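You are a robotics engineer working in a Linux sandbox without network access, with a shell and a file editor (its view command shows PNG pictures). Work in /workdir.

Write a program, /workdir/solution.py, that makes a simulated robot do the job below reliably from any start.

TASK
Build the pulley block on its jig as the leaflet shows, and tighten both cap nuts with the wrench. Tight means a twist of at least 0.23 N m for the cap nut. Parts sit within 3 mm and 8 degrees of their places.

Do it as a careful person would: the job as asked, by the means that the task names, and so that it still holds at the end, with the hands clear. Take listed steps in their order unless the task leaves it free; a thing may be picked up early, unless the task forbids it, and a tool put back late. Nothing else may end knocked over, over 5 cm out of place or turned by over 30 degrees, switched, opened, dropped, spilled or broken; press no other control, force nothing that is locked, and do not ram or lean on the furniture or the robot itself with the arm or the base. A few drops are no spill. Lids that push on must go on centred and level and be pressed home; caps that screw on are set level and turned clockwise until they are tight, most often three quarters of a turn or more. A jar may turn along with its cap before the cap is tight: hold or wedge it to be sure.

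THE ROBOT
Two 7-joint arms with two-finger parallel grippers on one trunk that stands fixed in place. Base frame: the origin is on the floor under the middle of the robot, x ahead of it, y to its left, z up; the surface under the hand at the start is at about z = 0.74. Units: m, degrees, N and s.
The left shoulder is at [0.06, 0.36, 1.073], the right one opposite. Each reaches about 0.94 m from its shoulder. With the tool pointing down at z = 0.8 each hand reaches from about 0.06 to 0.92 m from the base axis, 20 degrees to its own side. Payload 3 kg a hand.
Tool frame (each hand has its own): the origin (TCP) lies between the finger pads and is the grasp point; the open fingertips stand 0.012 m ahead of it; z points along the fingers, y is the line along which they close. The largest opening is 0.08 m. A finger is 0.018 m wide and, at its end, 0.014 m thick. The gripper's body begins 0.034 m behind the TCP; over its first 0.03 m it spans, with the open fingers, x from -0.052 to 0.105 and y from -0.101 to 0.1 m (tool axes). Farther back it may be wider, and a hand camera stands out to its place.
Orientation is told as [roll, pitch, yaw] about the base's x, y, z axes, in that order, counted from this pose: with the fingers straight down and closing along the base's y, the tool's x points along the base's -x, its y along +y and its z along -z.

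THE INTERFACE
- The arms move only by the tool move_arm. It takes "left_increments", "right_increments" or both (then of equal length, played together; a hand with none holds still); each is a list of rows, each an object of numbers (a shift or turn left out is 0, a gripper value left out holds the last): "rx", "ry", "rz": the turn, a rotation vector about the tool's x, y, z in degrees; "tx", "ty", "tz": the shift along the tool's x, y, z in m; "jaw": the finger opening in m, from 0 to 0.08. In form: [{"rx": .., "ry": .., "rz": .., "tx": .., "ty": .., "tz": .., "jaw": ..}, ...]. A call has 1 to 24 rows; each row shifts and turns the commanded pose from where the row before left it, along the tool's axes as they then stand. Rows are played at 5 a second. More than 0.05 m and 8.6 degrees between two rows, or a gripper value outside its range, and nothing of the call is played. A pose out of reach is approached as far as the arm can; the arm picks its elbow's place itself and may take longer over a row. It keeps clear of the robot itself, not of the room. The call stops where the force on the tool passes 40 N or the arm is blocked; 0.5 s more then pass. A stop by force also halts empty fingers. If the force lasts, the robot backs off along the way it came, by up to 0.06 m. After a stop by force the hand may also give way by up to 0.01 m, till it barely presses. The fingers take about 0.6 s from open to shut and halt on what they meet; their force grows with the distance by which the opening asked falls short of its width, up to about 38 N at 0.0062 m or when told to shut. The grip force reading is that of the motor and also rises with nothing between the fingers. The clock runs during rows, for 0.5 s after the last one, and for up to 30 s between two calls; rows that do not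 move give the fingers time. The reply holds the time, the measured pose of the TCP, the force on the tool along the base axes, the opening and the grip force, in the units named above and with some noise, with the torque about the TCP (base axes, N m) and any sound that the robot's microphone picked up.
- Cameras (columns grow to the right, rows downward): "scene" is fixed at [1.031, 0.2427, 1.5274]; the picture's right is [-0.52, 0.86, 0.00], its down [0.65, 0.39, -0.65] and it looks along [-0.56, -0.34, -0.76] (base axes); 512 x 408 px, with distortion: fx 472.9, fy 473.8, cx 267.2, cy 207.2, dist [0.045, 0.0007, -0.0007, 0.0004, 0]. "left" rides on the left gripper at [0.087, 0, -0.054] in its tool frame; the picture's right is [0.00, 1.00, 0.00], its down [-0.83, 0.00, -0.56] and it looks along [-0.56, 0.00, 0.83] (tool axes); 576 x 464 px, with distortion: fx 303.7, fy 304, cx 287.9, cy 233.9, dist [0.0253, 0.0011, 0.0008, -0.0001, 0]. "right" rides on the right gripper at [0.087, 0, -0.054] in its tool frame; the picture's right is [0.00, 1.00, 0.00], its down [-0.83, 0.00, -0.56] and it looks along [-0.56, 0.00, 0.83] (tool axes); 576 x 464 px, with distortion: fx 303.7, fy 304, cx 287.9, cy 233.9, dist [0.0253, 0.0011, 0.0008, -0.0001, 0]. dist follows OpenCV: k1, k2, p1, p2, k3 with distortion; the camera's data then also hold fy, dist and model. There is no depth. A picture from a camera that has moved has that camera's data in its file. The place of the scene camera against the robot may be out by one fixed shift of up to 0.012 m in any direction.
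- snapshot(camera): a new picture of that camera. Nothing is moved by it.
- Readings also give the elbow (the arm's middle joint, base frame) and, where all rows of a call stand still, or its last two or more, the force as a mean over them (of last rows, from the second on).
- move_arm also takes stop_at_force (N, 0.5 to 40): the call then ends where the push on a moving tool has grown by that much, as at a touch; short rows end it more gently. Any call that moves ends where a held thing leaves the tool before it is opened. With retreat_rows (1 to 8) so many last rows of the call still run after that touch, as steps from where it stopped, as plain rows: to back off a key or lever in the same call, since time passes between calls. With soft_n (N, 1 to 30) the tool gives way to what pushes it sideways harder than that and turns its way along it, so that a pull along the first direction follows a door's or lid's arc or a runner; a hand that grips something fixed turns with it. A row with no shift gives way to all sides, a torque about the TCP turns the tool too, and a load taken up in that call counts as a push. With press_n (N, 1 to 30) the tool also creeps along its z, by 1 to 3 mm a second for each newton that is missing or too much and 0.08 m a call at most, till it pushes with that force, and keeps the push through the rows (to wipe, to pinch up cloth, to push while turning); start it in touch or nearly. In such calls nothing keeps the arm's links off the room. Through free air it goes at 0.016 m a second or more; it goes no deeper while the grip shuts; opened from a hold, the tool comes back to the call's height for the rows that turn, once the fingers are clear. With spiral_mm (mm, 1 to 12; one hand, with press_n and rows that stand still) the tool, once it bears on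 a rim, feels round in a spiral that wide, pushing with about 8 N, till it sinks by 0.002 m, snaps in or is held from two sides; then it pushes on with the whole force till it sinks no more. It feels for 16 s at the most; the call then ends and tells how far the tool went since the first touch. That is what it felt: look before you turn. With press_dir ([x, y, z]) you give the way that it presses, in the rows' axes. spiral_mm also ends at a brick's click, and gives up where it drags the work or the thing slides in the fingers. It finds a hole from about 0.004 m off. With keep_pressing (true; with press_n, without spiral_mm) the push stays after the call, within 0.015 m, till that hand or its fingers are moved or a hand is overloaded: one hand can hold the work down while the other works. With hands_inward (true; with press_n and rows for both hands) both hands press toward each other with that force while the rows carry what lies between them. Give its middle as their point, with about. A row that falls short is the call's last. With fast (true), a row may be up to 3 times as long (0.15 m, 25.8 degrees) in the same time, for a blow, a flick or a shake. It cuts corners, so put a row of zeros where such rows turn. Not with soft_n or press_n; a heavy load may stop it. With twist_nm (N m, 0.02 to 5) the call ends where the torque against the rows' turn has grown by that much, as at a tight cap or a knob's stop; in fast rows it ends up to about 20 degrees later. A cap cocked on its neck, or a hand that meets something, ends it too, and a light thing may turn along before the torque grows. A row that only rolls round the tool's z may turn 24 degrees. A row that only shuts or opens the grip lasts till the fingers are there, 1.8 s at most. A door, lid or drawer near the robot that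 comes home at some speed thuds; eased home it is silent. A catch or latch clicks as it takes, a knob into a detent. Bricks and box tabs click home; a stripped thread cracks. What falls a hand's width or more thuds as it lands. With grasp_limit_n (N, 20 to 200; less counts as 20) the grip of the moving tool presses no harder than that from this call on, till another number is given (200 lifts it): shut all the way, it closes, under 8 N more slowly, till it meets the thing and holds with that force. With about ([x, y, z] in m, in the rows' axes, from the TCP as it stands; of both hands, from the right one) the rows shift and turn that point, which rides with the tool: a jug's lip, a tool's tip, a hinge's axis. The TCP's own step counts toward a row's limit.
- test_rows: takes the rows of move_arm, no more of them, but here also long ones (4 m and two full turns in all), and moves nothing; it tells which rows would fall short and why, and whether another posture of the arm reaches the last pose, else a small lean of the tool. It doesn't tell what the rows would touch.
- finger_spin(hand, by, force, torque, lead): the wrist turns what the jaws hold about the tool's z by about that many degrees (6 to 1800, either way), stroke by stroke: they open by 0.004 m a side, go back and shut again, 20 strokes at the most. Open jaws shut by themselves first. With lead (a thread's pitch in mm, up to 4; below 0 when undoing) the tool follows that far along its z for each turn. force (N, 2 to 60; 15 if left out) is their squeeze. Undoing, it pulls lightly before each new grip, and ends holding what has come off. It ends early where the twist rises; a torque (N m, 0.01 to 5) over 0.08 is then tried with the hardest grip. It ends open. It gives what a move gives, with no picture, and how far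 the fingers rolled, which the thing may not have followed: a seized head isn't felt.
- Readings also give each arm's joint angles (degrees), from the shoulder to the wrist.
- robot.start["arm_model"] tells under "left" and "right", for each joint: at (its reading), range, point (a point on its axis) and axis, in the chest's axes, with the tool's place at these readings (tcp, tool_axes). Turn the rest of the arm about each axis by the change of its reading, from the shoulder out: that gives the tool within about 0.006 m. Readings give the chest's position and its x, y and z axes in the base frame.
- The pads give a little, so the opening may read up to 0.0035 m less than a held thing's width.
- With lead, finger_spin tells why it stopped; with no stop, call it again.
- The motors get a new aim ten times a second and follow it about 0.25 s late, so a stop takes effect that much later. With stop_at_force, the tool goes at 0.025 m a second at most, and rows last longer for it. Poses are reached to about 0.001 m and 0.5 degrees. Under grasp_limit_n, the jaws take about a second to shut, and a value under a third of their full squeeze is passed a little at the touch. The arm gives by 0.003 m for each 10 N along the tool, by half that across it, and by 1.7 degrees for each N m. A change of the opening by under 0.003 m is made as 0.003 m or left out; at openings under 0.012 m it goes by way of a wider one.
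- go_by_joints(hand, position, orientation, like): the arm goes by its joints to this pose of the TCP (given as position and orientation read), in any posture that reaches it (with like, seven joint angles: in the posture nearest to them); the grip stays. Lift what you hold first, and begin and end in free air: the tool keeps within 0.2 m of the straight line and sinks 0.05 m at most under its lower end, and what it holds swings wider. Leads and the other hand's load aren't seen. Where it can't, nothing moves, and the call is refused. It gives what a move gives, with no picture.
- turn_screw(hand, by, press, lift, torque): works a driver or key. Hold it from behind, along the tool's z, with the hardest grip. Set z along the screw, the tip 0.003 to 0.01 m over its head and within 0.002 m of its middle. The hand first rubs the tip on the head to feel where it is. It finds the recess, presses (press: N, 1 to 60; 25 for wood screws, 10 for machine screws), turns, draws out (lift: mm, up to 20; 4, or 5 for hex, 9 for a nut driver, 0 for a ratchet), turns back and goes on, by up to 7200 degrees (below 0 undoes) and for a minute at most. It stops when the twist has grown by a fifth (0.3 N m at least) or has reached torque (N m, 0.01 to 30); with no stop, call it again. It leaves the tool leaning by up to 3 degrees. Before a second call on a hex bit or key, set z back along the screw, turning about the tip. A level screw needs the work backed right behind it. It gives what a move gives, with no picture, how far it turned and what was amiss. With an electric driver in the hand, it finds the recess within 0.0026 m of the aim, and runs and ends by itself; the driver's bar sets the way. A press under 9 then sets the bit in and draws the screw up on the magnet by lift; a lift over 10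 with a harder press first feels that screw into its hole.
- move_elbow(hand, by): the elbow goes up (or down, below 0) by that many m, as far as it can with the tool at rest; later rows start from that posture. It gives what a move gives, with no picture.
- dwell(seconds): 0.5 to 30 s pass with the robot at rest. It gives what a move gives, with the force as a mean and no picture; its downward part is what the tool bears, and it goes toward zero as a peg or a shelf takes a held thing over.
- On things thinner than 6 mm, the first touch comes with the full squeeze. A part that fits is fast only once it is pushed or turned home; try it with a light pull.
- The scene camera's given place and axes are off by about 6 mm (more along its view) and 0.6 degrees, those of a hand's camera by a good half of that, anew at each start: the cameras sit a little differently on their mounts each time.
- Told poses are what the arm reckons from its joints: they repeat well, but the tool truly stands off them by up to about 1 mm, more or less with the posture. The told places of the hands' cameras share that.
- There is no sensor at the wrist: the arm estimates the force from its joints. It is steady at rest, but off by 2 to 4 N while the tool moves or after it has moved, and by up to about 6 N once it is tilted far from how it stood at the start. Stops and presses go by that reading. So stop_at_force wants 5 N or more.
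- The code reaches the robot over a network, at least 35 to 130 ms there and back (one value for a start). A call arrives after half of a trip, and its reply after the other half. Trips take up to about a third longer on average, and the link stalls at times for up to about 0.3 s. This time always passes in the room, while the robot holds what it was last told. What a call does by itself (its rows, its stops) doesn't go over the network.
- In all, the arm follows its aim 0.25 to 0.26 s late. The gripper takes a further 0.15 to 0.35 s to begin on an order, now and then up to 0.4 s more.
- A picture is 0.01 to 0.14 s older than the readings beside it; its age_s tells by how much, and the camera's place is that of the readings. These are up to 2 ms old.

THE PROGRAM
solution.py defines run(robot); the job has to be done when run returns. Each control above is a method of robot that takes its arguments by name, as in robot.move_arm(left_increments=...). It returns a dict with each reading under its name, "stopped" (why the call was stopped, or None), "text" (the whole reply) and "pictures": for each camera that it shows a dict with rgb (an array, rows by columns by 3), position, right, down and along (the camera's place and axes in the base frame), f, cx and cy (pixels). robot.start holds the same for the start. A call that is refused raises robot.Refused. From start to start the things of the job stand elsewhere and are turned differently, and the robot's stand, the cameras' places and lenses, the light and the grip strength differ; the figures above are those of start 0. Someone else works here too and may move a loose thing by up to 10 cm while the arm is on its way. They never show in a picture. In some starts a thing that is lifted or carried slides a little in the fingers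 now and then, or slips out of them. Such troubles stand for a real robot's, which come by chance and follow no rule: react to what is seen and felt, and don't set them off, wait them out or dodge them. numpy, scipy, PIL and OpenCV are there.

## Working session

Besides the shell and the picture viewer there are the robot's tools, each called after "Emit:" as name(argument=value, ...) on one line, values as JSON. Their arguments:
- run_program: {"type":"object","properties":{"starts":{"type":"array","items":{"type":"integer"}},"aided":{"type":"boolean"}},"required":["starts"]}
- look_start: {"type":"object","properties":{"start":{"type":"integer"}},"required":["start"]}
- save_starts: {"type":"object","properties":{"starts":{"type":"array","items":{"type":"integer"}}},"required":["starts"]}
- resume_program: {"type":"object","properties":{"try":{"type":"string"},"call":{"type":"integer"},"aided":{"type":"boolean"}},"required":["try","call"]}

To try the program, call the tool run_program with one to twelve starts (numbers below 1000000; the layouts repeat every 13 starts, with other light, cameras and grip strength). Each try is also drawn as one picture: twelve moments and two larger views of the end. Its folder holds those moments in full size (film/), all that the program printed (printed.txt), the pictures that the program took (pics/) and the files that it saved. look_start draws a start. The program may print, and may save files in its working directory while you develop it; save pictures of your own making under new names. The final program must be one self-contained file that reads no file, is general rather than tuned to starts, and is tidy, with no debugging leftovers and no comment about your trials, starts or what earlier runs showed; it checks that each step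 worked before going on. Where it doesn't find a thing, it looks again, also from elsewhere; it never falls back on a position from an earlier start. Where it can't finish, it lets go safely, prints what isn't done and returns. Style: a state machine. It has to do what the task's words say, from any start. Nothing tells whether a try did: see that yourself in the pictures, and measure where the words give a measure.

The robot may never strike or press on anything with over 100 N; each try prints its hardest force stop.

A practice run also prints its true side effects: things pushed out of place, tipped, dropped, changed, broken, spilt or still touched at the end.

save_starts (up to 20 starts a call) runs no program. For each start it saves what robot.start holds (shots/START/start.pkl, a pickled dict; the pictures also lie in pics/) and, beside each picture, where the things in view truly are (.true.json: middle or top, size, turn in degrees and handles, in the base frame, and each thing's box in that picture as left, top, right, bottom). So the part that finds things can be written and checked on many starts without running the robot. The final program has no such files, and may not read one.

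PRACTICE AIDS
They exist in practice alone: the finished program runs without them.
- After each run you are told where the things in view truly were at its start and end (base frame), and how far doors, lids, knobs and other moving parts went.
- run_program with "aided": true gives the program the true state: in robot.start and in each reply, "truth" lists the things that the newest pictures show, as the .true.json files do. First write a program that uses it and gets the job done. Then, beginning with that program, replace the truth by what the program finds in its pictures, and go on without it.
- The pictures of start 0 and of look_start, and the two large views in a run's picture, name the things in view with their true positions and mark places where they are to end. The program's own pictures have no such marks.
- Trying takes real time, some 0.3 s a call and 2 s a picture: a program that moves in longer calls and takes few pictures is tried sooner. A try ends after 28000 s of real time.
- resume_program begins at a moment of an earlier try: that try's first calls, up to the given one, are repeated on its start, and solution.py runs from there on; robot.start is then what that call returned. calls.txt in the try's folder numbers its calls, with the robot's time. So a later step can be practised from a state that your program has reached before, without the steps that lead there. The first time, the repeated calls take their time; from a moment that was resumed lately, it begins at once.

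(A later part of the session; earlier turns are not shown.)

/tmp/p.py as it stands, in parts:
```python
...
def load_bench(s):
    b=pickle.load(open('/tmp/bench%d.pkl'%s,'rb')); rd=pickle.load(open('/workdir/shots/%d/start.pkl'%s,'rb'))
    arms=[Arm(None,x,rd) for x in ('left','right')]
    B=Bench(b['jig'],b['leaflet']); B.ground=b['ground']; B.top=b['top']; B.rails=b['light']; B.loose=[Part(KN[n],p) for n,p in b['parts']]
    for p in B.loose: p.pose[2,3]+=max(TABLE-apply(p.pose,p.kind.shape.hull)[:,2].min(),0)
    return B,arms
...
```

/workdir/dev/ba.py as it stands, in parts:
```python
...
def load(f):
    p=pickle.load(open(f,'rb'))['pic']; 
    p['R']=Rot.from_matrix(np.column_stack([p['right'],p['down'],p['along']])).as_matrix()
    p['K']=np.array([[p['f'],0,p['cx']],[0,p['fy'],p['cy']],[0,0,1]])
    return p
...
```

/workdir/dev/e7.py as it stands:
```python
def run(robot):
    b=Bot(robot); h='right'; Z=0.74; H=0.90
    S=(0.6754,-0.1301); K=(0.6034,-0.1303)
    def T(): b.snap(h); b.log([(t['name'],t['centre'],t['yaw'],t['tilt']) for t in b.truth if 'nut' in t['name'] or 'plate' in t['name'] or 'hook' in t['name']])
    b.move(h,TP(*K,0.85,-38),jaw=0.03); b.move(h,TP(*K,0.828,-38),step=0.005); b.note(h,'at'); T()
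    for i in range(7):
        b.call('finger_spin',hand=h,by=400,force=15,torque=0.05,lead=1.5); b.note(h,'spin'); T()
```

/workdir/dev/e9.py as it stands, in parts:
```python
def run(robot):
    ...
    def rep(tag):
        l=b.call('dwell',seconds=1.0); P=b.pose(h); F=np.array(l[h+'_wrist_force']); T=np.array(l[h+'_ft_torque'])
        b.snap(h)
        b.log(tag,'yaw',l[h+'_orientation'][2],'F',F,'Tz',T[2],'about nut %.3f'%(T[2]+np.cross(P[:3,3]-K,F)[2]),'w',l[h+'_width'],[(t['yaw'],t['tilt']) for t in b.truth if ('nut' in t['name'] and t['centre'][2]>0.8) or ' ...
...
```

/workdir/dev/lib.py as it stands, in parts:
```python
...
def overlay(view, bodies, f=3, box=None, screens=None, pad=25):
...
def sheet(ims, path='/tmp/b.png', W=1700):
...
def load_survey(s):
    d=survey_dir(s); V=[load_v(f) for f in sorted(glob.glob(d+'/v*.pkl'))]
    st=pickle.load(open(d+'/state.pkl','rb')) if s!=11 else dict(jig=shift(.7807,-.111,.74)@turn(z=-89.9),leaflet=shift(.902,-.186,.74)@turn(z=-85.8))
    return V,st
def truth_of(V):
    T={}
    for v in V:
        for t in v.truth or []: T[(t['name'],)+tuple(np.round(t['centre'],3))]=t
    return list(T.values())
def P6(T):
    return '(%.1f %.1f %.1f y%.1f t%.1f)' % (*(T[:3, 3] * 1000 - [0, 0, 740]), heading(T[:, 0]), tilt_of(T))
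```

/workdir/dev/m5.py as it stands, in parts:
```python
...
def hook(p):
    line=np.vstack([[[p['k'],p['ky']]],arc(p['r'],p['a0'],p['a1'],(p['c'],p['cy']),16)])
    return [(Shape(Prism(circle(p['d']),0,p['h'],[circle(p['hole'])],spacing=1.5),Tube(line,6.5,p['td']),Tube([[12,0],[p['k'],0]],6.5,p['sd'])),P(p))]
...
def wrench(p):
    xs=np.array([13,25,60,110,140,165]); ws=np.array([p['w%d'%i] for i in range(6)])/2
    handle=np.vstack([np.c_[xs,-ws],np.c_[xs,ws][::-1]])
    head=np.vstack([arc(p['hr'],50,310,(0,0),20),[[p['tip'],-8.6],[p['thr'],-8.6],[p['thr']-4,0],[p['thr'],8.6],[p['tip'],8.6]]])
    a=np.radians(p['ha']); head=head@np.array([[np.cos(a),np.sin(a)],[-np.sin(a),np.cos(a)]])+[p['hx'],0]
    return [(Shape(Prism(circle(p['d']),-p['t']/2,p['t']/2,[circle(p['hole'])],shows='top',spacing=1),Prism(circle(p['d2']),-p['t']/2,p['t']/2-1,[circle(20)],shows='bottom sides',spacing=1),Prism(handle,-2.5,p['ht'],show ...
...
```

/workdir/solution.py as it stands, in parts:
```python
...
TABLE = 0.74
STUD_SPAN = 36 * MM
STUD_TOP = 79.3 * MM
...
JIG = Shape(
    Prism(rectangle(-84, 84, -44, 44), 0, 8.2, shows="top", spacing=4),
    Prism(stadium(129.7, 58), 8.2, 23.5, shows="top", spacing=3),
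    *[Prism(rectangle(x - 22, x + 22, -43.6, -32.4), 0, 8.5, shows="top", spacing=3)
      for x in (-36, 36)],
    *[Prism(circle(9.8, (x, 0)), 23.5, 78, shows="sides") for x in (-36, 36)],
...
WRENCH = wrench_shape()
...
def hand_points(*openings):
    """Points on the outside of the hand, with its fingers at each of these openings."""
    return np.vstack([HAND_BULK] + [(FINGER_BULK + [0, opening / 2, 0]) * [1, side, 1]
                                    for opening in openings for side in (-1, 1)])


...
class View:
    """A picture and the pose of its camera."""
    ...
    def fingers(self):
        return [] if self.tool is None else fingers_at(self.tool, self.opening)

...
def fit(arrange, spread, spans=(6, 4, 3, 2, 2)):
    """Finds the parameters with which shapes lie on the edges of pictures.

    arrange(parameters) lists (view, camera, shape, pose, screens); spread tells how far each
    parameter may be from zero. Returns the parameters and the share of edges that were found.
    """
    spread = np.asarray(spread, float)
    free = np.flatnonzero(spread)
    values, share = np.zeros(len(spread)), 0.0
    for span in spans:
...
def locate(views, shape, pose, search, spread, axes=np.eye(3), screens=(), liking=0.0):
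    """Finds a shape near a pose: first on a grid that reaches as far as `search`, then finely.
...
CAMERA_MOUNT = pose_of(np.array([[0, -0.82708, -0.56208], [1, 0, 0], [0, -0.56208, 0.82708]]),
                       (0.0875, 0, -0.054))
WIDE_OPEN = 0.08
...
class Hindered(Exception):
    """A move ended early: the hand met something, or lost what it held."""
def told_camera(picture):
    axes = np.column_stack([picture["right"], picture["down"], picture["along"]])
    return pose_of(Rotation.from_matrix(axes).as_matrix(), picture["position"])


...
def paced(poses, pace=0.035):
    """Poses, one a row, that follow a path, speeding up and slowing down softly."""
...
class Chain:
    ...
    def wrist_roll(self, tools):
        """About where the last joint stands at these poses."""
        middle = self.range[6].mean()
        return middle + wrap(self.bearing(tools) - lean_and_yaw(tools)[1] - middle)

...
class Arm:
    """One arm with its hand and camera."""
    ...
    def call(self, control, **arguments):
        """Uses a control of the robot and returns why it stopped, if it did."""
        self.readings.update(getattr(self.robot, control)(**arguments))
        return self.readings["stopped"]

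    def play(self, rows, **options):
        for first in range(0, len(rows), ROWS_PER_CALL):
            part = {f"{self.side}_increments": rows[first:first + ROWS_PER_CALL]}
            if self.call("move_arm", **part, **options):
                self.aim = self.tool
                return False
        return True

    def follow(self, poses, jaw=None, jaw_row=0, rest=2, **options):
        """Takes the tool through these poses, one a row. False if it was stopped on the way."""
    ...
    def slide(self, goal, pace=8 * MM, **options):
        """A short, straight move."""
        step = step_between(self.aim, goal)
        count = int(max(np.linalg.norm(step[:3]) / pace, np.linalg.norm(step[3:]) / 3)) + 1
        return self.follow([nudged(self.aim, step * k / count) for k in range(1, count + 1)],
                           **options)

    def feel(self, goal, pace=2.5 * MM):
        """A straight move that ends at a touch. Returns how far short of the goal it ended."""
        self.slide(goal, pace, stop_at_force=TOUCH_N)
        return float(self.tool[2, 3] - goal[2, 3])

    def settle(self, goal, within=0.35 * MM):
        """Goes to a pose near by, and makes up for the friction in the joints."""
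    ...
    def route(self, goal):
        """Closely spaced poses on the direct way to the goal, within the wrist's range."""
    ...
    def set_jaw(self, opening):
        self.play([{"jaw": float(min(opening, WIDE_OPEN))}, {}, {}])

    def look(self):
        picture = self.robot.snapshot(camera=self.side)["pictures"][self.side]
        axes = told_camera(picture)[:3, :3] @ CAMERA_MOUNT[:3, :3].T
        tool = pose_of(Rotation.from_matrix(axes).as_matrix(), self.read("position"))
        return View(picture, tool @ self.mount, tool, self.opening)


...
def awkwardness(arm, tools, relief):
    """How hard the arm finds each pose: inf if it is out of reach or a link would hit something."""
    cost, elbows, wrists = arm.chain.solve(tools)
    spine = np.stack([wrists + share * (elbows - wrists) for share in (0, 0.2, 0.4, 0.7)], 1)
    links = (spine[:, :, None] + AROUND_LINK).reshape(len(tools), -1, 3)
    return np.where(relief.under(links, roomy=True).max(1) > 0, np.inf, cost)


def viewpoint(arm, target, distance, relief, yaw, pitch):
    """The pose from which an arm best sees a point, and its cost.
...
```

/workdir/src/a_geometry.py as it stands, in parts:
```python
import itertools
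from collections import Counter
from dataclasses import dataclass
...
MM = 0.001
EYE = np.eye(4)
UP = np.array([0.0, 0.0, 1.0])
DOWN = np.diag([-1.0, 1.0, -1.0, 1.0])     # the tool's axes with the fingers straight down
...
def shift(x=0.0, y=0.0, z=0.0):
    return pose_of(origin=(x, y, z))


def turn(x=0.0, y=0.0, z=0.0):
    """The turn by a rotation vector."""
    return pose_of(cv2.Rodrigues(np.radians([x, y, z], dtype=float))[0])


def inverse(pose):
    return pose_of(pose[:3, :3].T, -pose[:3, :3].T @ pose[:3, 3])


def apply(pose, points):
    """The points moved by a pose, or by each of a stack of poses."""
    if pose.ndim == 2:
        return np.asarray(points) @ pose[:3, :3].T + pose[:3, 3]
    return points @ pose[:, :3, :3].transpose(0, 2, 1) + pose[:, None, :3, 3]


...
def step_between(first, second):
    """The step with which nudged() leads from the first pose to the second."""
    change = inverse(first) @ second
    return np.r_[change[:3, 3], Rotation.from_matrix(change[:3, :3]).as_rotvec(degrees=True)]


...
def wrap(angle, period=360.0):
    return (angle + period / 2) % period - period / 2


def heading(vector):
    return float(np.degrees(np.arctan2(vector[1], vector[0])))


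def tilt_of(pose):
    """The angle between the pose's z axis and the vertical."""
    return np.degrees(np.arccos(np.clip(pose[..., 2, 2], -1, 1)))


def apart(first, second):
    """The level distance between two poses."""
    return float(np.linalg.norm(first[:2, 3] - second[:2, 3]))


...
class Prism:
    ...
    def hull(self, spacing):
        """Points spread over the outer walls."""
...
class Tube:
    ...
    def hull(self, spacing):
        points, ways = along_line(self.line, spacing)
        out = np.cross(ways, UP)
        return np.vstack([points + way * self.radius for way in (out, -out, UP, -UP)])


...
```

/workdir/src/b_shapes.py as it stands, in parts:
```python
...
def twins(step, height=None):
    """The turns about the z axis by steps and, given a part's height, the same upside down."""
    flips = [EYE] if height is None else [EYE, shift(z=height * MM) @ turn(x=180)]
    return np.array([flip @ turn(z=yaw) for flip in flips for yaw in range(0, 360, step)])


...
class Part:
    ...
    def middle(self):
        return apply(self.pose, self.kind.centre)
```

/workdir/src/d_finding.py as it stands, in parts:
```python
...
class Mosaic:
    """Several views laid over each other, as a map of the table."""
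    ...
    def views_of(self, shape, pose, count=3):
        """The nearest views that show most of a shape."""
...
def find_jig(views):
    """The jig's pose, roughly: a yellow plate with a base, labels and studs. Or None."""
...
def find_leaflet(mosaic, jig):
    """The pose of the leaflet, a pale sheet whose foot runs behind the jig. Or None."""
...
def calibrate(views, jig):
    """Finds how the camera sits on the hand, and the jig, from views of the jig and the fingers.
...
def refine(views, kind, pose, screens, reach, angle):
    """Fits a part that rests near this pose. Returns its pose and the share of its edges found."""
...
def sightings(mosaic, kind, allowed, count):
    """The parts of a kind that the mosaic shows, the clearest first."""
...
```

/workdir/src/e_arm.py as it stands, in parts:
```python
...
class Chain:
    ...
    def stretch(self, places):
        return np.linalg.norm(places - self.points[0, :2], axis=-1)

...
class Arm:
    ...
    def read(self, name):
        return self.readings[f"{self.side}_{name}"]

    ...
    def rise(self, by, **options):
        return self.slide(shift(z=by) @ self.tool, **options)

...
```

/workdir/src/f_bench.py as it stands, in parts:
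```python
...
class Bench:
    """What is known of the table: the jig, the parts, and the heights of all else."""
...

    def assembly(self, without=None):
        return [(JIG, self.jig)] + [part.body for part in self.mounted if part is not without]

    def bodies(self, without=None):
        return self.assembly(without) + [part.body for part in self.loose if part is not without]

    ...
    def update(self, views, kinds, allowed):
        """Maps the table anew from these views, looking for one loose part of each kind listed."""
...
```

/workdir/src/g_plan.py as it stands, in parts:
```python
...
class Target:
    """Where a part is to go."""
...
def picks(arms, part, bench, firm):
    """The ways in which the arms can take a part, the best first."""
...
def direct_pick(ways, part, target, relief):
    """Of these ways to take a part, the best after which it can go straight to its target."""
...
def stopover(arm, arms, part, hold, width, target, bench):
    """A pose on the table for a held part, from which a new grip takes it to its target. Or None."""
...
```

```bash
cd /workdir; python - <<'E'
exec(open('/tmp/p.py').read().split("if __name__")[0])
for s in range(13):
    if s==11: continue
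    V,st=load_survey(s); T=truth_of(V); b=pickle.load(open('/tmp/bench%d.pkl'%s,'rb'))
    print(s,[(t['centre'],t.get('yaw'),t.get('tilt')) for t in T if 'wrench' in t['name']],[P6(p) for n,p in b['parts'] if n=='wrench'])
V,st=load_survey(8); B,arms=load_bench(8); w=[p for p in B.loose if p.kind is wrench][0]
m=Mosaic([v for v in V if v.tag=='survey'])
ims=[overlay(v,[w.body],f=3,pad=40) for v in m.views_of(WRENCH,w.pose)[:2]]
sheet(ims,W=1500)
E
```

```text
0 [([0.385, -0.19, 0.755], -180.0, 2)] ['(478.0 -190.1 14.9 y179.5 t0.3)']
1 [([0.385, -0.19, 0.755], -180.0, 2)] ['(477.7 -189.8 14.8 y179.8 t0.1)']
2 [([0.385, -0.09, 0.755], -180.0, 2)] ['(477.7 -90.7 14.8 y179.3 t0.2)']
3 [([0.335, -0.04, 0.755], -180.0, 2)] ['(427.9 -41.7 15.3 y179.4 t0.5)']
4 [([0.84, -0.365, 0.755], -90.0, 2)] ['(840.0 -271.4 14.7 y-90.9 t0.6)']
5 [([0.385, -0.19, 0.755], -180.0, 2)] ['(477.1 -189.7 14.7 y179.5 t0.2)']
6 [([0.335, -0.04, 0.755], -180.0, 2)] ['(428.6 -40.5 15.3 y179.6 t0.5)']
7 [([0.385, -0.14, 0.755], -180.0, 2)] ['(477.4 -140.3 15.1 y179.5 t0.3)']
8 [([0.385, -0.19, 0.755], -180.0, 2)] ['(481.1 -190.3 9.0 y179.2 t1.9)']
9 [([0.385, -0.19, 0.755], -180.0, 2)] ['(478.2 -189.4 14.9 y179.5 t0.2)']
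10 [([0.485, -0.04, 0.755], -180.0, 2)] ['(578.4 -39.9 14.7 y179.6 t0.1)']
12 [([0.335, -0.04, 0.755], -180.0, 2)] ['(427.6 -39.8 15.0 y179.6 t0.4)']
```

View /tmp/b.png

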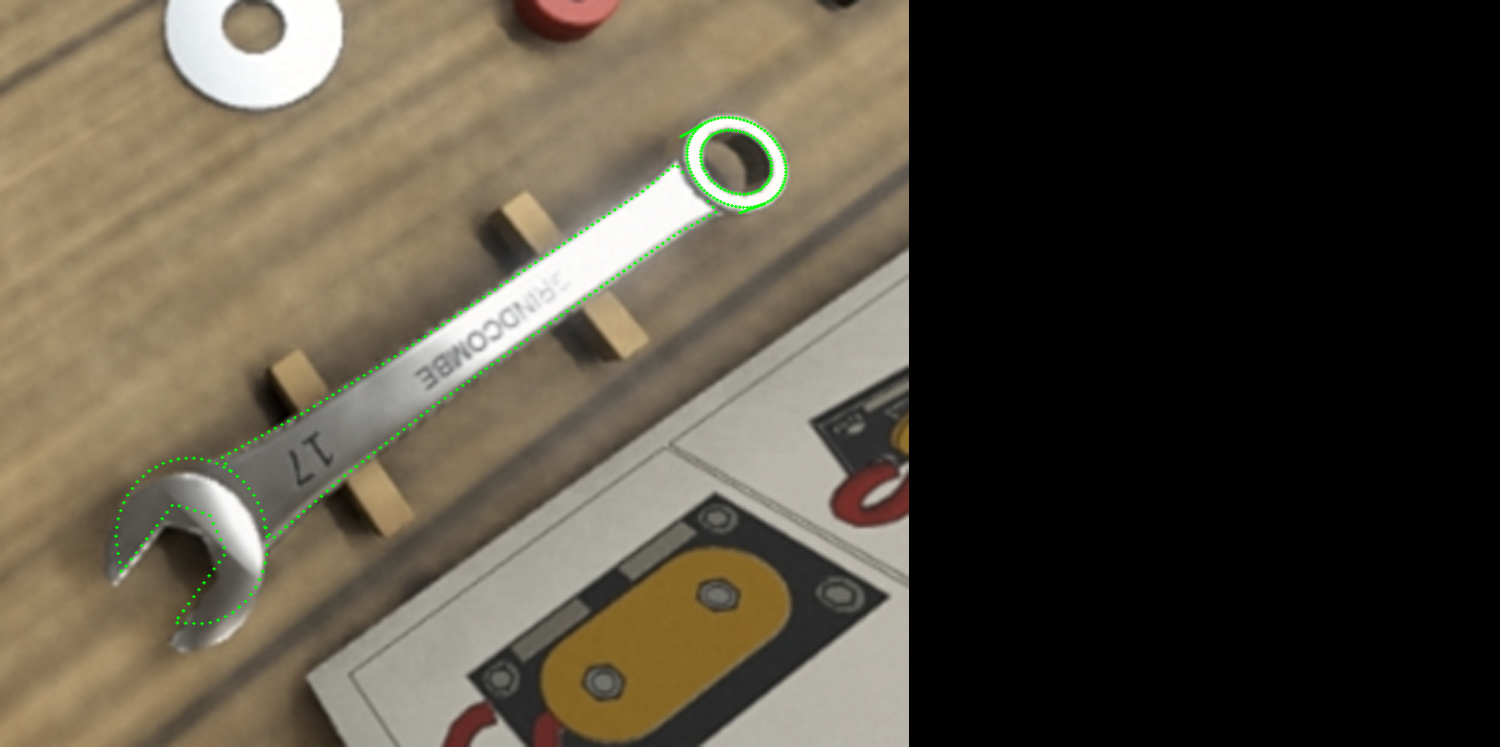

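```bash
cd /workdir; python - <<'E'
def sub(path, old, new, count=1):
    s=open(path).read(); assert s.count(old)>=1, (path, old); open(path,'w').write(s.replace(old,new,count))
sub('src/f_bench.py','''    def assembly(self''','''    def move_jig(self, jig):
        for part in self.mounted:
            part.pose = jig @ inverse(self.jig) @ part.pose
        self.jig = jig

    def with_mounted(self, parts):
        """The bench as it will be once these parts are on the jig."""
        later = copy.copy(self)
        later.mounted = self.mounted + parts
        return later

    def assembly(self''')
sub('src/a_geometry.py','import itertools\n','import copy\nimport itertools\n')
open('src/d_finding.py','a').write('''

def find_in_hand(view, kind, hold, screens=()):
    """The tool's pose in the frame of the part it holds, and the share of edges found."""
    expected, axes = view.tool @ inverse(hold), view.tool[:3, :3]
    pose, share = locate([view], kind.shape, expected, 0,
                         [1.5 * MM, 0.3 * MM, MM, 0.5, 0.5, 1], axes, screens)
    slipped, better = locate([view], kind.shape, expected, [10 * MM, 0, 10 * MM, 0, 18, 0],
                             [2 * MM, 0.3 * MM, 2 * MM, 3, 3, 3], axes, screens, liking=0.05)
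    if better > share + 0.06:
        pose, share = slipped, better
    return inverse(pose) @ view.tool, share


def find_on_stud(views, kind, seat, screens):
    """A part that sits on its stud at or above its seat: its pose, and the share of edges found."""
    half = max(TABLE + STUD_TOP - seat[2, 3], 0) / 2
    turns = {0: 0, 60: 30, 180: 0, 360: 12}[kind.period]
    return locate(views, kind.shape, shift(z=half) @ seat, [0, 0, half + 2 * MM, 0, 0, turns],
                  [0.7 * MM, 0.7 * MM, 2 * MM, 1.5, 1.5, 3 * bool(kind.period)], screens=screens)
''')
E
cat > src/h_job.py <<'E'


# ---------------------------------------------------------------------------
# The job, as a state machine
# ---------------------------------------------------------------------------

class State(Enum):
    PREPARE = auto()    # find the jig, and how the cameras sit on the hands
    SURVEY = auto()     # map the table and find the parts
    CHOOSE = auto()     # decide which part comes next
    PLAN = auto()       # decide how to take it
    INSPECT = auto()    # look at it closely
    PICK = auto()
    CARRY = auto()      # decide where it can go with the grip as it is
    STAGE = auto()      # lay it on bare wood, to take it anew
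    MOUNT = auto()      # put it on its stud
    CHECK = auto()      # see that it sits there
    SPIN = auto()       # run a nut down with the fingers
    FIT = auto()        # put the wrench on a nut
    TIGHTEN = auto()
    PUT_BACK = auto()   # lay the wrench where it was
    RECOVER = auto()    # get clear after a move that was hindered
    FINISH = auto()


@dataclass(frozen=True)
class Step:
    text: str
    kind: Kind
    state: State        # what is done once the part is in the hand
    stud: int = 0       # -1: the stud for the sheaves, 1: the one for the hook, 0: both
    height: float = 0   # of the part's underside above the table


STEPS = (
    Step("the sleeve on its stud", sleeve, State.MOUNT, -1, 23.5 * MM),
    Step("the first sheave on the sleeve", sheave, State.MOUNT, -1, 23.5 * MM),
    Step("the disc on the sleeve", disc, State.MOUNT, -1, 40.5 * MM),
    Step("the second sheave on the sleeve", sheave, State.MOUNT, -1, 43.5 * MM),
    Step("the first collar on its stud", collar, State.MOUNT, 1, 23.5 * MM),
    Step("the hook on its stud", hook, State.MOUNT, 1, 35.5 * MM),
    Step("the second collar on its stud", collar, State.MOUNT, 1, 48.5 * MM),
    Step("the cheek plate on both studs", plate, State.MOUNT, 0, 61 * MM),
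    Step("a cap nut over the sheaves", nut, State.MOUNT, -1, 64.5 * MM),
    Step("a cap nut over the hook", nut, State.MOUNT, 1, 64.5 * MM),
    Step("tightening the nut over the hook", wrench, State.FIT, 1, 72.5 * MM),
    Step("tightening the nut over the sheaves", wrench, State.FIT, -1, 72.5 * MM),
    Step("the wrench back in its place", wrench, State.PUT_BACK))

THREAD = 9 * MM         # a nut that is not yet screwed on stands this much over its seat
SLEEVE_GUIDES = 52 * MM     # a part that is let go below this height slides down to its seat
TORQUE = 0.7            # N m: well over what is asked, as the reading is coarse
MOST_TRIES = 8          # of one state, within one step
SURVEY_SPOTS = [(x, -0.02) for x in (0.3, 0.12, -0.06, -0.24)] + [(x, -0.19) for x in (-0.24, -0.06, 0.12, 0.3)]


class Job:
    def __init__(self, robot):
        self.robot = robot
        readings = dict(robot.start)
        self.arms = [Arm(robot, side, readings) for side in ("left", "right")]
        self.arm = self.bench = None    # the arm that is at work; the other one waits at home
        self.steps, self.tries = list(STEPS), Counter()
        self.part = self.way = None     # the part that is dealt with, and how it is taken
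        self.hold = None                # the tool's pose in that part's frame, while it is held
        self.inspected = self.clearing = False
        self.surveys = 0
        self.dismissed, self.failed = [], []    # false sightings, and picks that did not work
        self.nuts, self.wrench_home = {}, None

    def run(self):
        state = State.PREPARE
        while state is not State.FINISH:
            self.tries[state] += 1
            if self.tries[state] > MOST_TRIES * (3 if state in (State.CHOOSE, State.PLAN, State.CARRY) else 1):
                break
            try:
                state = getattr(self, state.name.lower())()
            except (Hindered, self.robot.Refused) as trouble:
                print(f"{self.steps[0].text}: {trouble}")
                state = State.RECOVER
        self.finish()

    # -- helpers --------------------------------------------------------------

    def use(self, arm):
        if self.arm not in (None, arm):
            self.arm.travel(self.arm.home, self.bench.relief())
        self.arm = arm
        if arm.jig is not None:
            self.bench.move_jig(arm.jig)

    def travel(self, goal, jaw=None):
        load = (np.zeros((0, 3)) if self.hold is None
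                else apply(inverse(self.hold), self.part.kind.shape.hull))
        self.arm.travel(goal, self.bench.relief(), load, jaw)

    def look_at(self, point, distance, yaw, pitch, arms=None, jaw=WIDE_OPEN):
        """A view of a point from whichever of the arms gets it best; None if none gets one."""
        relief = self.bench.relief()
        options = [(*viewpoint(arm, point, distance, relief, yaw, pitch), arm) for arm in arms or self.arms]
        tool, cost, arm = min(options, key=lambda entry: entry[1] + 2 * (entry[2] is not self.arm))
        if not np.isfinite(cost):
            return None
        self.use(arm)
        self.travel(tool, jaw)
        return arm.look()

    def seat(self, step):
        return self.bench.jig @ shift(step.stud * STUD_SPAN, 0, step.height)

    def target(self, step):
        if step.state is State.PUT_BACK:
            return Target(self.wrench_home[None], 3 * MM)
        if step.state is State.FIT:
            ring = shift(*self.seat(step)[:3, 3]) @ turn(z=heading(self.nuts[step.stud].pose[:, 0]))
            return Target(ring @ wrench.twins, 0.5 * MM, True, (0, -25, -50),
                          WRENCH.hull[WRENCH.hull[:, 0] > 0.025])
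        if step.kind is nut:
            return Target(shift(z=THREAD) @ self.seat(step) @ nut.twins, MM, True)
        return Target(self.seat(step) @ step.kind.twins, max(SLEEVE_GUIDES - step.height, 4 * MM), True)

    def last_step(self, kind):
        """The last of the steps that mount this kind, and the bench as it will be before it."""
        index = max(k for k, step in enumerate(self.steps) if step.kind is kind)
        return self.steps[index], self.bench.with_mounted(
            [Part(step.kind, self.seat(step)) for step in self.steps[:index]])

    def is_hemmed_in(self, part):
        """Whether the block, as it grows, would make a part hard to take."""
        if part.kind is wrench or apart(part.pose, self.bench.jig) > 0.16:
            return False
        now, later = (min((way.cost for way in picks(self.arms, part, bench, False)), default=np.inf)
                      for bench in (self.bench, self.last_step(part.kind)[1]))
        return later > now + 1.5

    def is_holding(self):
        return -4 * MM < self.arm.opening - self.way.grip.width < 2.5 * MM

    def see_hold(self, screens=()):
        """Finds how the part lies in the fingers. Returns how far it has moved in them."""
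        kind, before = self.part.kind, self.hold
        if not self.is_holding():
            raise Hindered(f"the {kind.name} has left the fingers")
        self.view = self.arm.look()
        self.hold, _ = find_in_hand(self.view, kind, before, screens)
        return np.linalg.norm(apply(inverse(self.hold), kind.shape.hull)
                              - apply(inverse(before), kind.shape.hull), axis=1).max()

    def placings(self, target):
        return placings(self.arm, self.hold, self.way.grip.width, target, self.bench.relief())

    def let_go(self):
        self.part.pose = self.arm.tool @ inverse(self.hold)
        self.hold = None
        self.arm.set_jaw(self.way.grip.width + PLAY)
        self.arm.rise(25 * MM)

    def lay_down(self, pose):
        self.travel(shift(z=15 * MM) @ pose @ self.hold)
        self.see_hold()
        self.arm.settle(shift(z=15 * MM) @ pose @ self.hold)
        self.arm.feel((pose @ self.hold)[2, 3] - 1.5 * MM)
        self.let_go()
        self.part.pose, self.inspected = pose, False
        self.bench.loose.append(self.part)

    def step_done(self):
        self.steps.pop(0)
        self.tries.clear()
        self.failed.clear()
        return State.CHOOSE

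    # -- states ---------------------------------------------------------------

    def prepare(self):
        for arm in self.arms:
            raised = shift(z=arm.home[2, 3] - arm.tool[2, 3]) @ arm.tool
            arm.follow(paced([arm.tool, raised]))
            arm.follow(paced(arm.route(arm.home)))
        self.arm = None
        picture = self.robot.snapshot(camera="scene")["pictures"]["scene"]
        views = [View(picture, told_camera(picture))]
        jig = find_jig(views)
        if jig is None:
            for arm in self.arms:
                arm.follow(paced(arm.route(shift(0.25, -0.6 * arm.home[1, 3]) @ arm.home @ turn(y=-20))))
                views.append(arm.look())
                arm.follow(paced(arm.route(arm.home)))
            jig = find_jig(views[1:])
        if jig is None:
            return State.PREPARE
        leaflet = find_leaflet(Mosaic(views, [(JIG, jig)]), jig)
        self.bench = Bench(jig, jig @ shift(y=0.1) if leaflet is None else leaflet)
        for arm in self.arms:
            views = [self.look_at(apply(self.bench.jig, 0.03 * UP), 0.19, yaw, 0, [arm], jaw)
                     for yaw, jaw in ((-45, 0.08), (5, 0.055), (55, 0.035), (105, 0.08))]
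            if all(views):
                mount, jig, share = calibrate(views, self.bench.jig)
                if share > 0.6:
                    arm.mount, arm.jig = mount, jig
                    self.use(arm)
        if all(arm.jig is not None for arm in self.arms):
            return State.SURVEY
        if self.tries[State.PREPARE] < 3:
            return State.PREPARE
        self.arms = [arm for arm in self.arms if arm.jig is not None]
        return State.SURVEY if self.arms else State.FINISH

    def survey(self):
        yaw, offset = ((10, 0), (80, 0.06), (-45, -0.06))[self.surveys % 3]
        self.surveys += 1
        views = [self.look_at(apply(self.bench.jig, [x + offset, y, 0]), 0.27, yaw, 15)
                 for x, y in SURVEY_SPOTS]
        allowed = np.min([arm.chain.stretch(Mosaic.GRID) for arm in self.arms], axis=0) < 0.97
        for place in self.dismissed:
            allowed &= np.linalg.norm(Mosaic.GRID - place[:2], axis=-1) > 0.012
        kinds = [step.kind for step in self.steps if step.state is State.MOUNT] + [wrench]
        self.bench.update(list(filter(None, views)), kinds, allowed)
        return State.CHOOSE

    def choose(self):
        if not self.steps:
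            return State.FINISH
        if self.hold is not None:
            return State.CARRY
        parts = sorted((part for part in self.bench.loose if part.kind is self.steps[0].kind),
                       key=lambda part: apart(part.pose, self.bench.jig))
        if not parts:
            return State.SURVEY
        hemmed_in = [part for part in self.bench.loose
                     if self.steps[0] is STEPS[0] and self.tries[State.PICK] < 4 and self.is_hemmed_in(part)]
        self.part, self.clearing, self.inspected = (hemmed_in + parts)[0], bool(hemmed_in), False
        return State.PLAN

    def plan(self):
        part = self.part
        step, bench = self.last_step(part.kind) if self.clearing else (self.steps[0], self.bench)
        target = self.target(step)

        def ranked(firm):
            ways = picks(self.arms, part, self.bench, firm)
            for way in ways:
                way.cost += 0.7 * (way.arm is not self.arm) + 3 * sum(
                    np.linalg.norm(step_between(way.tool, tool) / np.repeat([8 * MM, 20], 3)) < 1
                    for tool in self.failed)
            return sorted(ways, key=lambda way: way.cost)

        self.way = None if self.clearing else direct_pick(ranked(target.firm), part, target,
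                                                          bench.relief(without=part))
        self.way = self.way or next(
            (way for way in ranked(False)[:8] if stopover(
                way.arm, self.arms, part, inverse(part.pose) @ way.tool, way.grip.width, target, bench)
             is not None), None)
        if not self.inspected:
            return State.INSPECT
        return State.PICK if self.way else State.SURVEY

    def inspect(self):
        part, kind = self.part, self.part.kind
        arms = [self.way.arm] if self.way else self.arms
        views = list(filter(None, (self.look_at(part.middle, 0.14 + 0.6 * kind.reach, yaw, 10, arms)
                                   for yaw in (-60, 30, 120))))
        near = np.linalg.norm(Mosaic.GRID - part.middle[:2], axis=-1) < 0.045
        found = sightings(Mosaic(views, self.bench.bodies(without=part)), kind, near, 1) if views else []
        if not found:
            self.dismissed.append(part.middle)
            return State.SURVEY
        part.pose, self.inspected = found[0].pose, True
        return State.PLAN

    def pick(self):
        part, kind, way = self.part, self.part.kind, self.way
        self.use(way.arm)
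        arm, opening = way.arm, way.grip.width + PLAY
        top = apply(part.pose, kind.shape.hull)[:, 2].max()
        hover = max(top + 12 * MM - apply(way.tool, hand_points(opening))[:, 2].min(), 0)
        self.travel(shift(z=hover) @ way.tool, opening)
        pose, share = refine([arm.look()], kind, part.pose, self.bench.bodies(without=part), 3 * MM, 3)
        if share < 0.75 * kind.share:
            self.inspected = False
            return State.INSPECT
        arm.settle(shift(z=hover) @ way.tool)
        if arm.feel(way.tool[2, 3] - 0.5 * MM, 4 * MM) > 5 * MM:
            self.failed.append(way.tool)
            raise Hindered(f"the hand met something on its way down to the {kind.name}")
        arm.set_jaw(0)
        hold = inverse(part.pose) @ arm.tool
        offset = apply(inverse(arm.tool), (part.pose @ way.grip.frame)[:3, 3])[1]
        if not self.is_holding() or not arm.rise(12 * MM, pace=4 * MM, stop_at_force=15):
            self.failed.append(way.tool)
            raise Hindered(f"the {kind.name} did not come up")
        self.hold = hold @ shift(y=offset)
        self.bench.loose.remove(part)
        if kind is wrench and self.wrench_home is None:
            self.wrench_home = part.pose
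        self.see_hold()
        return State.CARRY

    def carry(self):
        target = self.target(self.steps[0])
        if self.clearing or (target.firm and not self.way.firm) or not self.placings(target):
            return State.STAGE
        return self.steps[0].state

    def stage(self):
        step, bench = self.last_step(self.part.kind) if self.clearing else (self.steps[0], self.bench)
        pose = stopover(self.arm, self.arms, self.part, self.hold, self.way.grip.width,
                        self.target(step), bench)
        if pose is None:
            return State.FINISH
        self.lay_down(pose)
        return State.CHOOSE if self.clearing else State.PLAN

    def mount(self):
        arm = self.arm
        _, seat, lift = self.placings(self.target(self.steps[0]))[0]
        over = shift(z=TABLE + STUD_TOP + 5 * MM - seat[2, 3]) @ seat
        self.travel(over @ self.hold)
        if self.see_hold() > 3 * MM:
            return State.CARRY
        arm.settle(over @ self.hold)
        height = (seat @ self.hold)[2, 3] + lift
        if arm.feel(height) > 3 * MM:
            arm.play([{}] * 3, press_n=8, spiral_mm=3, press_dir=list(-arm.tool[2, :3]))
            arm.feel(height)
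        if arm.tool[2, 3] - height > 3 * MM or self.see_hold(self.bench.assembly()) > 3 * MM:
            arm.rise((over @ self.hold)[2, 3] - arm.tool[2, 3] + 5 * MM)
            return State.CARRY
        self.let_go()
        self.part.pose = seat
        self.bench.mounted.append(self.part)
        return State.CHECK

    def see_on_stud(self, seat):
        """Looks at the part that was mounted last. False if it doesn't show on its stud."""
        part, views = self.part, []
        for yaw in (0, 110, -70):
            views += filter(None, [self.look_at(apply(seat, part.kind.centre), 0.14 + 0.5 * part.kind.reach,
                                                yaw, 0)])
            if len(views) >= 2:
                pose, share = find_on_stud(views, part.kind, seat, self.bench.assembly(without=part))
                if share > 0.6 * part.kind.share:
                    part.pose = pose
                    return True
        return False

    def check(self):
        part, seat = self.part, self.part.pose
        seen = self.see_on_stud(seat)
        miss = step_between(seat, part.pose)
        if seen and abs(miss[2]) < 3 * MM and (part.kind is not hook or abs(miss[5]) < 4):
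            return State.SPIN if part.kind is nut else self.step_done()
        self.bench.mounted.remove(part)
        self.bench.loose.append(part)
        self.inspected = True
        return State.PLAN if seen else State.SURVEY

    def spin(self):
        part, seat = self.part, self.seat(self.steps[0])
        tools = shift(*seat[:2, 3], part.pose[2, 3] + 14.5 * MM) @ twins(15) @ DOWN
        relief = self.bench.relief()
        costs = np.array([awkwardness(arm, tools, relief, 0.04) + (arm is not self.arm)
                          + abs(arm.chain.wrist_roll(tools) + 45) / 200 for arm in self.arms])
        which, yaw = np.unravel_index(costs.argmin(), costs.shape)
        self.use(self.arms[which])
        arm, tool = self.arm, tools[yaw]
        tool[:2, 3] = self.seat(self.steps[0])[:2, 3]
        self.travel(shift(z=25 * MM) @ tool, 0.03)
        arm.settle(shift(z=25 * MM) @ tool)
        arm.feel(tool[2, 3])
        for _ in range(5):
            if arm.call("finger_spin", hand=arm.side, by=1200, force=15, torque=0.05, lead=1.5):
                break
        arm.rise(30 * MM)
        seat = self.seat(self.steps[0])
        if not self.see_on_stud(seat):
            self.bench.mounted.remove(part)
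            return State.SURVEY
        if part.pose[2, 3] - seat[2, 3] > 2.5 * MM:
            return State.SPIN
        self.nuts[self.steps[0].stud] = part
        return self.step_done()

    def fit(self):
        arm, step = self.arm, self.steps[0]
        _, ring, _ = self.placings(self.target(step))[0]
        self.travel(shift(z=24 * MM) @ ring @ self.hold)
        if self.see_hold() > 3 * MM:
            return State.CARRY
        arm.settle(shift(z=24 * MM) @ ring @ self.hold)
        short = arm.feel((ring @ self.hold)[2, 3], 2 * MM)
        if short > 3 * MM or self.see_hold(self.bench.assembly()) > 4 * MM:
            arm.rise(30 * MM)
            return State.CARRY
        return State.TIGHTEN

    def tighten(self):
        arm, part = self.arm, self.nuts[self.steps[0].stud]
        axis = shift(*self.seat(self.steps[0])[:3, 3])

        def twist():
            lever = arm.tool[:3, 3] - axis[:3, 3]
            return arm.read("ft_torque")[2] + np.cross(lever, arm.read("wrist_force"))[2]

        def swing(angle):
            return arm.slide(axis @ turn(z=angle) @ inverse(axis) @ arm.tool)

        start, first, twists = heading(arm.tool[:, 1]), twist(), [0.0]
        while min(twists[-2:]) < TORQUE and len(twists) < 24 and swing(-2.5):
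            twists.append(twist() - first)
        tight = min(twists[-2:]) >= TORQUE
        for _ in range(6):
            if twist() - first < 0.15 or not swing(2):
                break
        part.pose = part.pose @ turn(z=wrap(heading(arm.tool[:, 1]) - start))
        arm.rise(30 * MM, pace=3 * MM)
        self.see_hold()
        return self.step_done() if tight else State.CARRY

    def put_back(self):
        part = self.part
        self.lay_down(self.wrench_home)
        views = list(filter(None, (self.look_at(part.middle, 0.2, yaw, 10) for yaw in (0, 90))))
        pose, share = refine(views, wrench, part.pose, self.bench.bodies(without=part), 8 * MM, 5)
        return self.step_done() if share > 0.75 * wrench.share else State.SURVEY

    def recover(self):
        if self.arm is None:
            return State.PREPARE
        if self.hold is not None and self.is_holding():
            self.arm.rise(20 * MM)
            return State.CARRY
        self.hold = None
        self.arm.set_jaw(self.arm.opening + PLAY)
        self.arm.rise(40 * MM)
        return State.SURVEY if self.surveys else State.PREPARE

    def finish(self):
        if self.arm is not None:
            self.travel(self.arm.home)
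        for step in self.steps:
            print(f"Not done: {step.text}")
        if not self.steps:
            print("The pulley block is built and both nuts are tight.")


def run(robot):
    Job(robot).run()
E
cat > dev/hook.py <<'E'


# ---- dev hook ----
import pickle as _pk, time as _tm, traceback as _tb
_log = open('log.txt', 'w'); _n = [0]; _tag = ['']; _calls = [0]; _job = [None]; _truth = [None]; _t = [0]
def LOG(*a):
    with np.printoptions(precision=2, suppress=True, linewidth=200):
        print(*[round(float(x), 2) if isinstance(x, (float, np.floating)) else x for x in a], file=_log, flush=True)
def P6(T):
    return None if T is None else '(%.1f %.1f %.1f y%.1f t%.1f)' % (*(T[:3, 3] * 1000 - [0, 0, 740]), heading(T[:, 0]), tilt_of(T))
def D6(a, b): return step_between(a, b) * [1e3, 1e3, 1e3, 1, 1, 1]
_View_init = View.__init__
def _vinit(self, picture, camera, tool=None, opening=None):
    _View_init(self, picture, camera, tool, opening); self.n = _n[0]
    p = {k: v for k, v in picture.items() if k != 'rgb'}
    p['png'] = cv2.imencode('.png', np.asarray(picture['rgb']))[1]
    j = _job[0]
    _pk.dump(dict(pic=p, camera=camera, tool=tool, opening=opening, tag=_tag[0], truth=_truth[0], hold=j.hold, part=j.part and (j.part.kind.name, j.part.pose),
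                  jig=j.bench and j.bench.jig, mounted=j.bench and [(q.kind.name, q.pose) for q in j.bench.mounted], loose=j.bench and [(q.kind.name, q.pose) for q in j.bench.loose]), open('v%03d.pkl' % _n[0], 'wb')); _n[0] += 1
View.__init__ = _vinit
class _Robot:
    def __init__(s, r): s._r = r
    def __getattr__(s, k):
        f = getattr(s._r, k)
        if k in ('start', 'Refused'): return f
        def g(**kw):
            r = f(**kw); _calls[0] += 1; _t[0] = r.get('time_s', _t[0])
            if k == 'snapshot': _truth[0] = r.get('truth')
            odd = [l for l in r['text'].split('\n') if l and not l.startswith(('left_', 'right_', 'chest', 'time_s', 'stops so', 'left joints', 'right joints', 'picture'))]
            if odd and k != 'snapshot': LOG('      !', _calls[0], k, {a: b for a, b in kw.items() if 'incr' not in a}, ' | '.join(odd)[:330])
            return r
        return g
def _true(kind, p):
    c = [t for t in _truth[0] or [] if kind.name.split()[-1] in t['name']]
    if not c: return ''
    t = min(c, key=lambda t: np.linalg.norm(np.array(t['centre']) - p))
    return 'true%s y%s t%s' % (np.round((np.array(t['centre']) - p) * 1e3).astype(int).tolist(), t.get('yaw'), t.get('tilt'))
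def _wrap(name, say):
    f = globals()[name]
    def g(*a, **k):
        r = f(*a, **k); say(r, *a, **k); return r
    globals()[name] = g
_wrap('calibrate', lambda r, v, j: LOG('   cal', D6(CAMERA_MOUNT, r[0]), P6(r[1]), r[2]))
_wrap('find_in_hand', lambda r, v, kind, hold, *a: LOG('   hand v%d' % v.n, D6(EYE, inverse(r[0]) @ hold @ EYE)[3:], 'mid', (apply(inverse(r[0]), kind.centre) - apply(inverse(hold), kind.centre)) * 1e3, 'sh', r[1], 'w', v.opening * 1e3, _true(kind, apply(v.tool @ inverse(r[0]), kind.centre))))
_wrap('find_on_stud', lambda r, v, kind, seat, *a: LOG('   stud v%d' % v[-1].n, D6(seat, r[0]), 'sh', r[1], _true(kind, apply(r[0], kind.centre))))
_wrap('sightings', lambda r, m, kind, *a: _tag[0] == 'inspect' and LOG('   seen v%d' % m.views[-1].n, [(P6(p.pose), _true(kind, p.middle)) for p in r]))
_wrap('refine', lambda r, v, kind, pose, *a: _tag[0] in ('pick', 'put_back') and LOG('   refine v%d' % v[-1].n, (r[0][:3, 3] - pose[:3, 3]) * 1e3, D6(pose, r[0])[3:], 'sh', r[1], _true(kind, apply(r[0], kind.centre))))
_feel = Arm.feel
def _f(self, *a):
    r = _feel(self, *a); LOG('   feel short', r * 1e3, P6(self.tool), np.array(self.read('wrist_force'))); return r
Arm.feel = _f
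def _state(name):
    f = getattr(Job, name)
    def g(self):
        _tag[0] = name; _job[0] = self; t = _tm.process_time()
        if name not in ('choose', 'plan', 'carry'): LOG(name.upper(), self.part.kind.name if self.part else '', 'call', _calls[0], 't%d' % _t[0], 'v%d' % _n[0])
        if name == 'choose' and self.bench and self.hold is None and self.steps:
            b = self.bench
            _pk.dump(dict(jig=b.jig, leaflet=b.leaflet, top=b.top, ground=b.ground, light=b.rails, parts=[(p.kind.name, p.pose) for p in b.loose], mounted=[(p.kind.name, p.pose) for p in b.mounted],
                          arms=[(a.side, a.mount, a.jig) for a in self.arms], arm=self.arm.side, steps=len(self.steps), nuts={k: b.mounted.index(v) for k, v in self.nuts.items()}, home=self.wrench_home), open('c%04d.pkl' % _calls[0], 'wb'))
        try: r = f(self)
        except Exception as e:
            LOG('   EXC', repr(e), '' if isinstance(e, Hindered) else _tb.format_exc()); raise
        if name == 'plan' and self.inspected: LOG('   plan', self.way and (self.way.arm.side, P6(self.way.tool), round(self.way.cost, 1), self.way.firm), 'clearing' * self.clearing)
        if name == 'survey': LOG('   loose', [(p.kind.name[-4:], *np.round(p.middle[:2] * 1e3).astype(int).tolist()) for p in self.bench.loose])
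        if _tm.process_time() - t > 25: LOG('   cpu', _tm.process_time() - t)
        return r
    setattr(Job, name, g)
for _s in State: _state(_s.name.lower())
def run(robot):
    Job(_Robot(robot)).run()
E
cat > dev/mk.sh <<'E'
#!/bin/bash
cd /workdir; cat src/[a-z]_*.py dev/hook.py $1 > solution.py; python -m py_compile solution.py
E
bash dev/mk.sh; wc -l solution.py
```

```text
1959 solution.py
```

Emit:
run_program(starts=[1], aided=true)

```text
start 1: the program ran to its end; ended at 2029 s after 781 calls; force stops 0; side effects: none; picture: runs/015_start1/film.png
truly, at the start (base frame, m): long axle sleeve middle [0.875, -0.053, 0.758], turned -159.0 degrees; nylon sheave middle [0.749, 0.01, 0.748], turned -25.0 degrees; short collar middle [0.545, -0.227, 0.746], turned 81.0 degrees; nylon sheave middle [0.627, -0.055, 0.748], turned 159.0 degrees; short collar middle [0.675, -0.233, 0.746], turned -40.0 degrees; divider disc middle [0.502, 0.0, 0.748], turned 175.0 degrees; cheek plate middle [0.34, 0.035, 0.752], turned 180.0 degrees; lifting hook middle [0.414, -0.098, 0.747], turned -162.0 degrees; cap nut middle [0.547, 0.092, 0.748], turned -121.0 degrees; cap nut middle [0.572, 0.044, 0.748], turned -176.0 degrees; leaflet middle [0.506, -0.37, 0.873], turned -177.0 degrees; wrench middle [0.385, -0.19, 0.755], turned -180.0 degrees
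truly, at the end (base frame, m): nylon sheave middle [0.676, -0.131, 0.792], turned 155.0 degrees; nylon sheave middle [0.676, -0.131, 0.772], turned -24.0 degrees; short collar middle [0.604, -0.13, 0.77], turned 160.0 degrees; divider disc middle [0.676, -0.13, 0.782], turned 40.0 degrees; cheek plate middle [0.64, -0.131, 0.803], turned 0.0 degrees; lifting hook middle [0.566, -0.128, 0.782], turned -179.0 degrees; cap nut middle [0.604, -0.13, 0.815], turned 71.0 degrees; cap nut middle [0.676, -0.13, 0.816], turned 146.0 degrees; leaflet middle [0.506, -0.37, 0.873], turned -177.0 degrees
the second collar on its stud: stopped in row 12 (right hand): the held thing left the tool; the commanded pose is now the measured one
tightening the nut over the sheaves: the wrench has left the fingers
Not done: tightening the nut over the sheaves
Not done: the wrench back in its place
```

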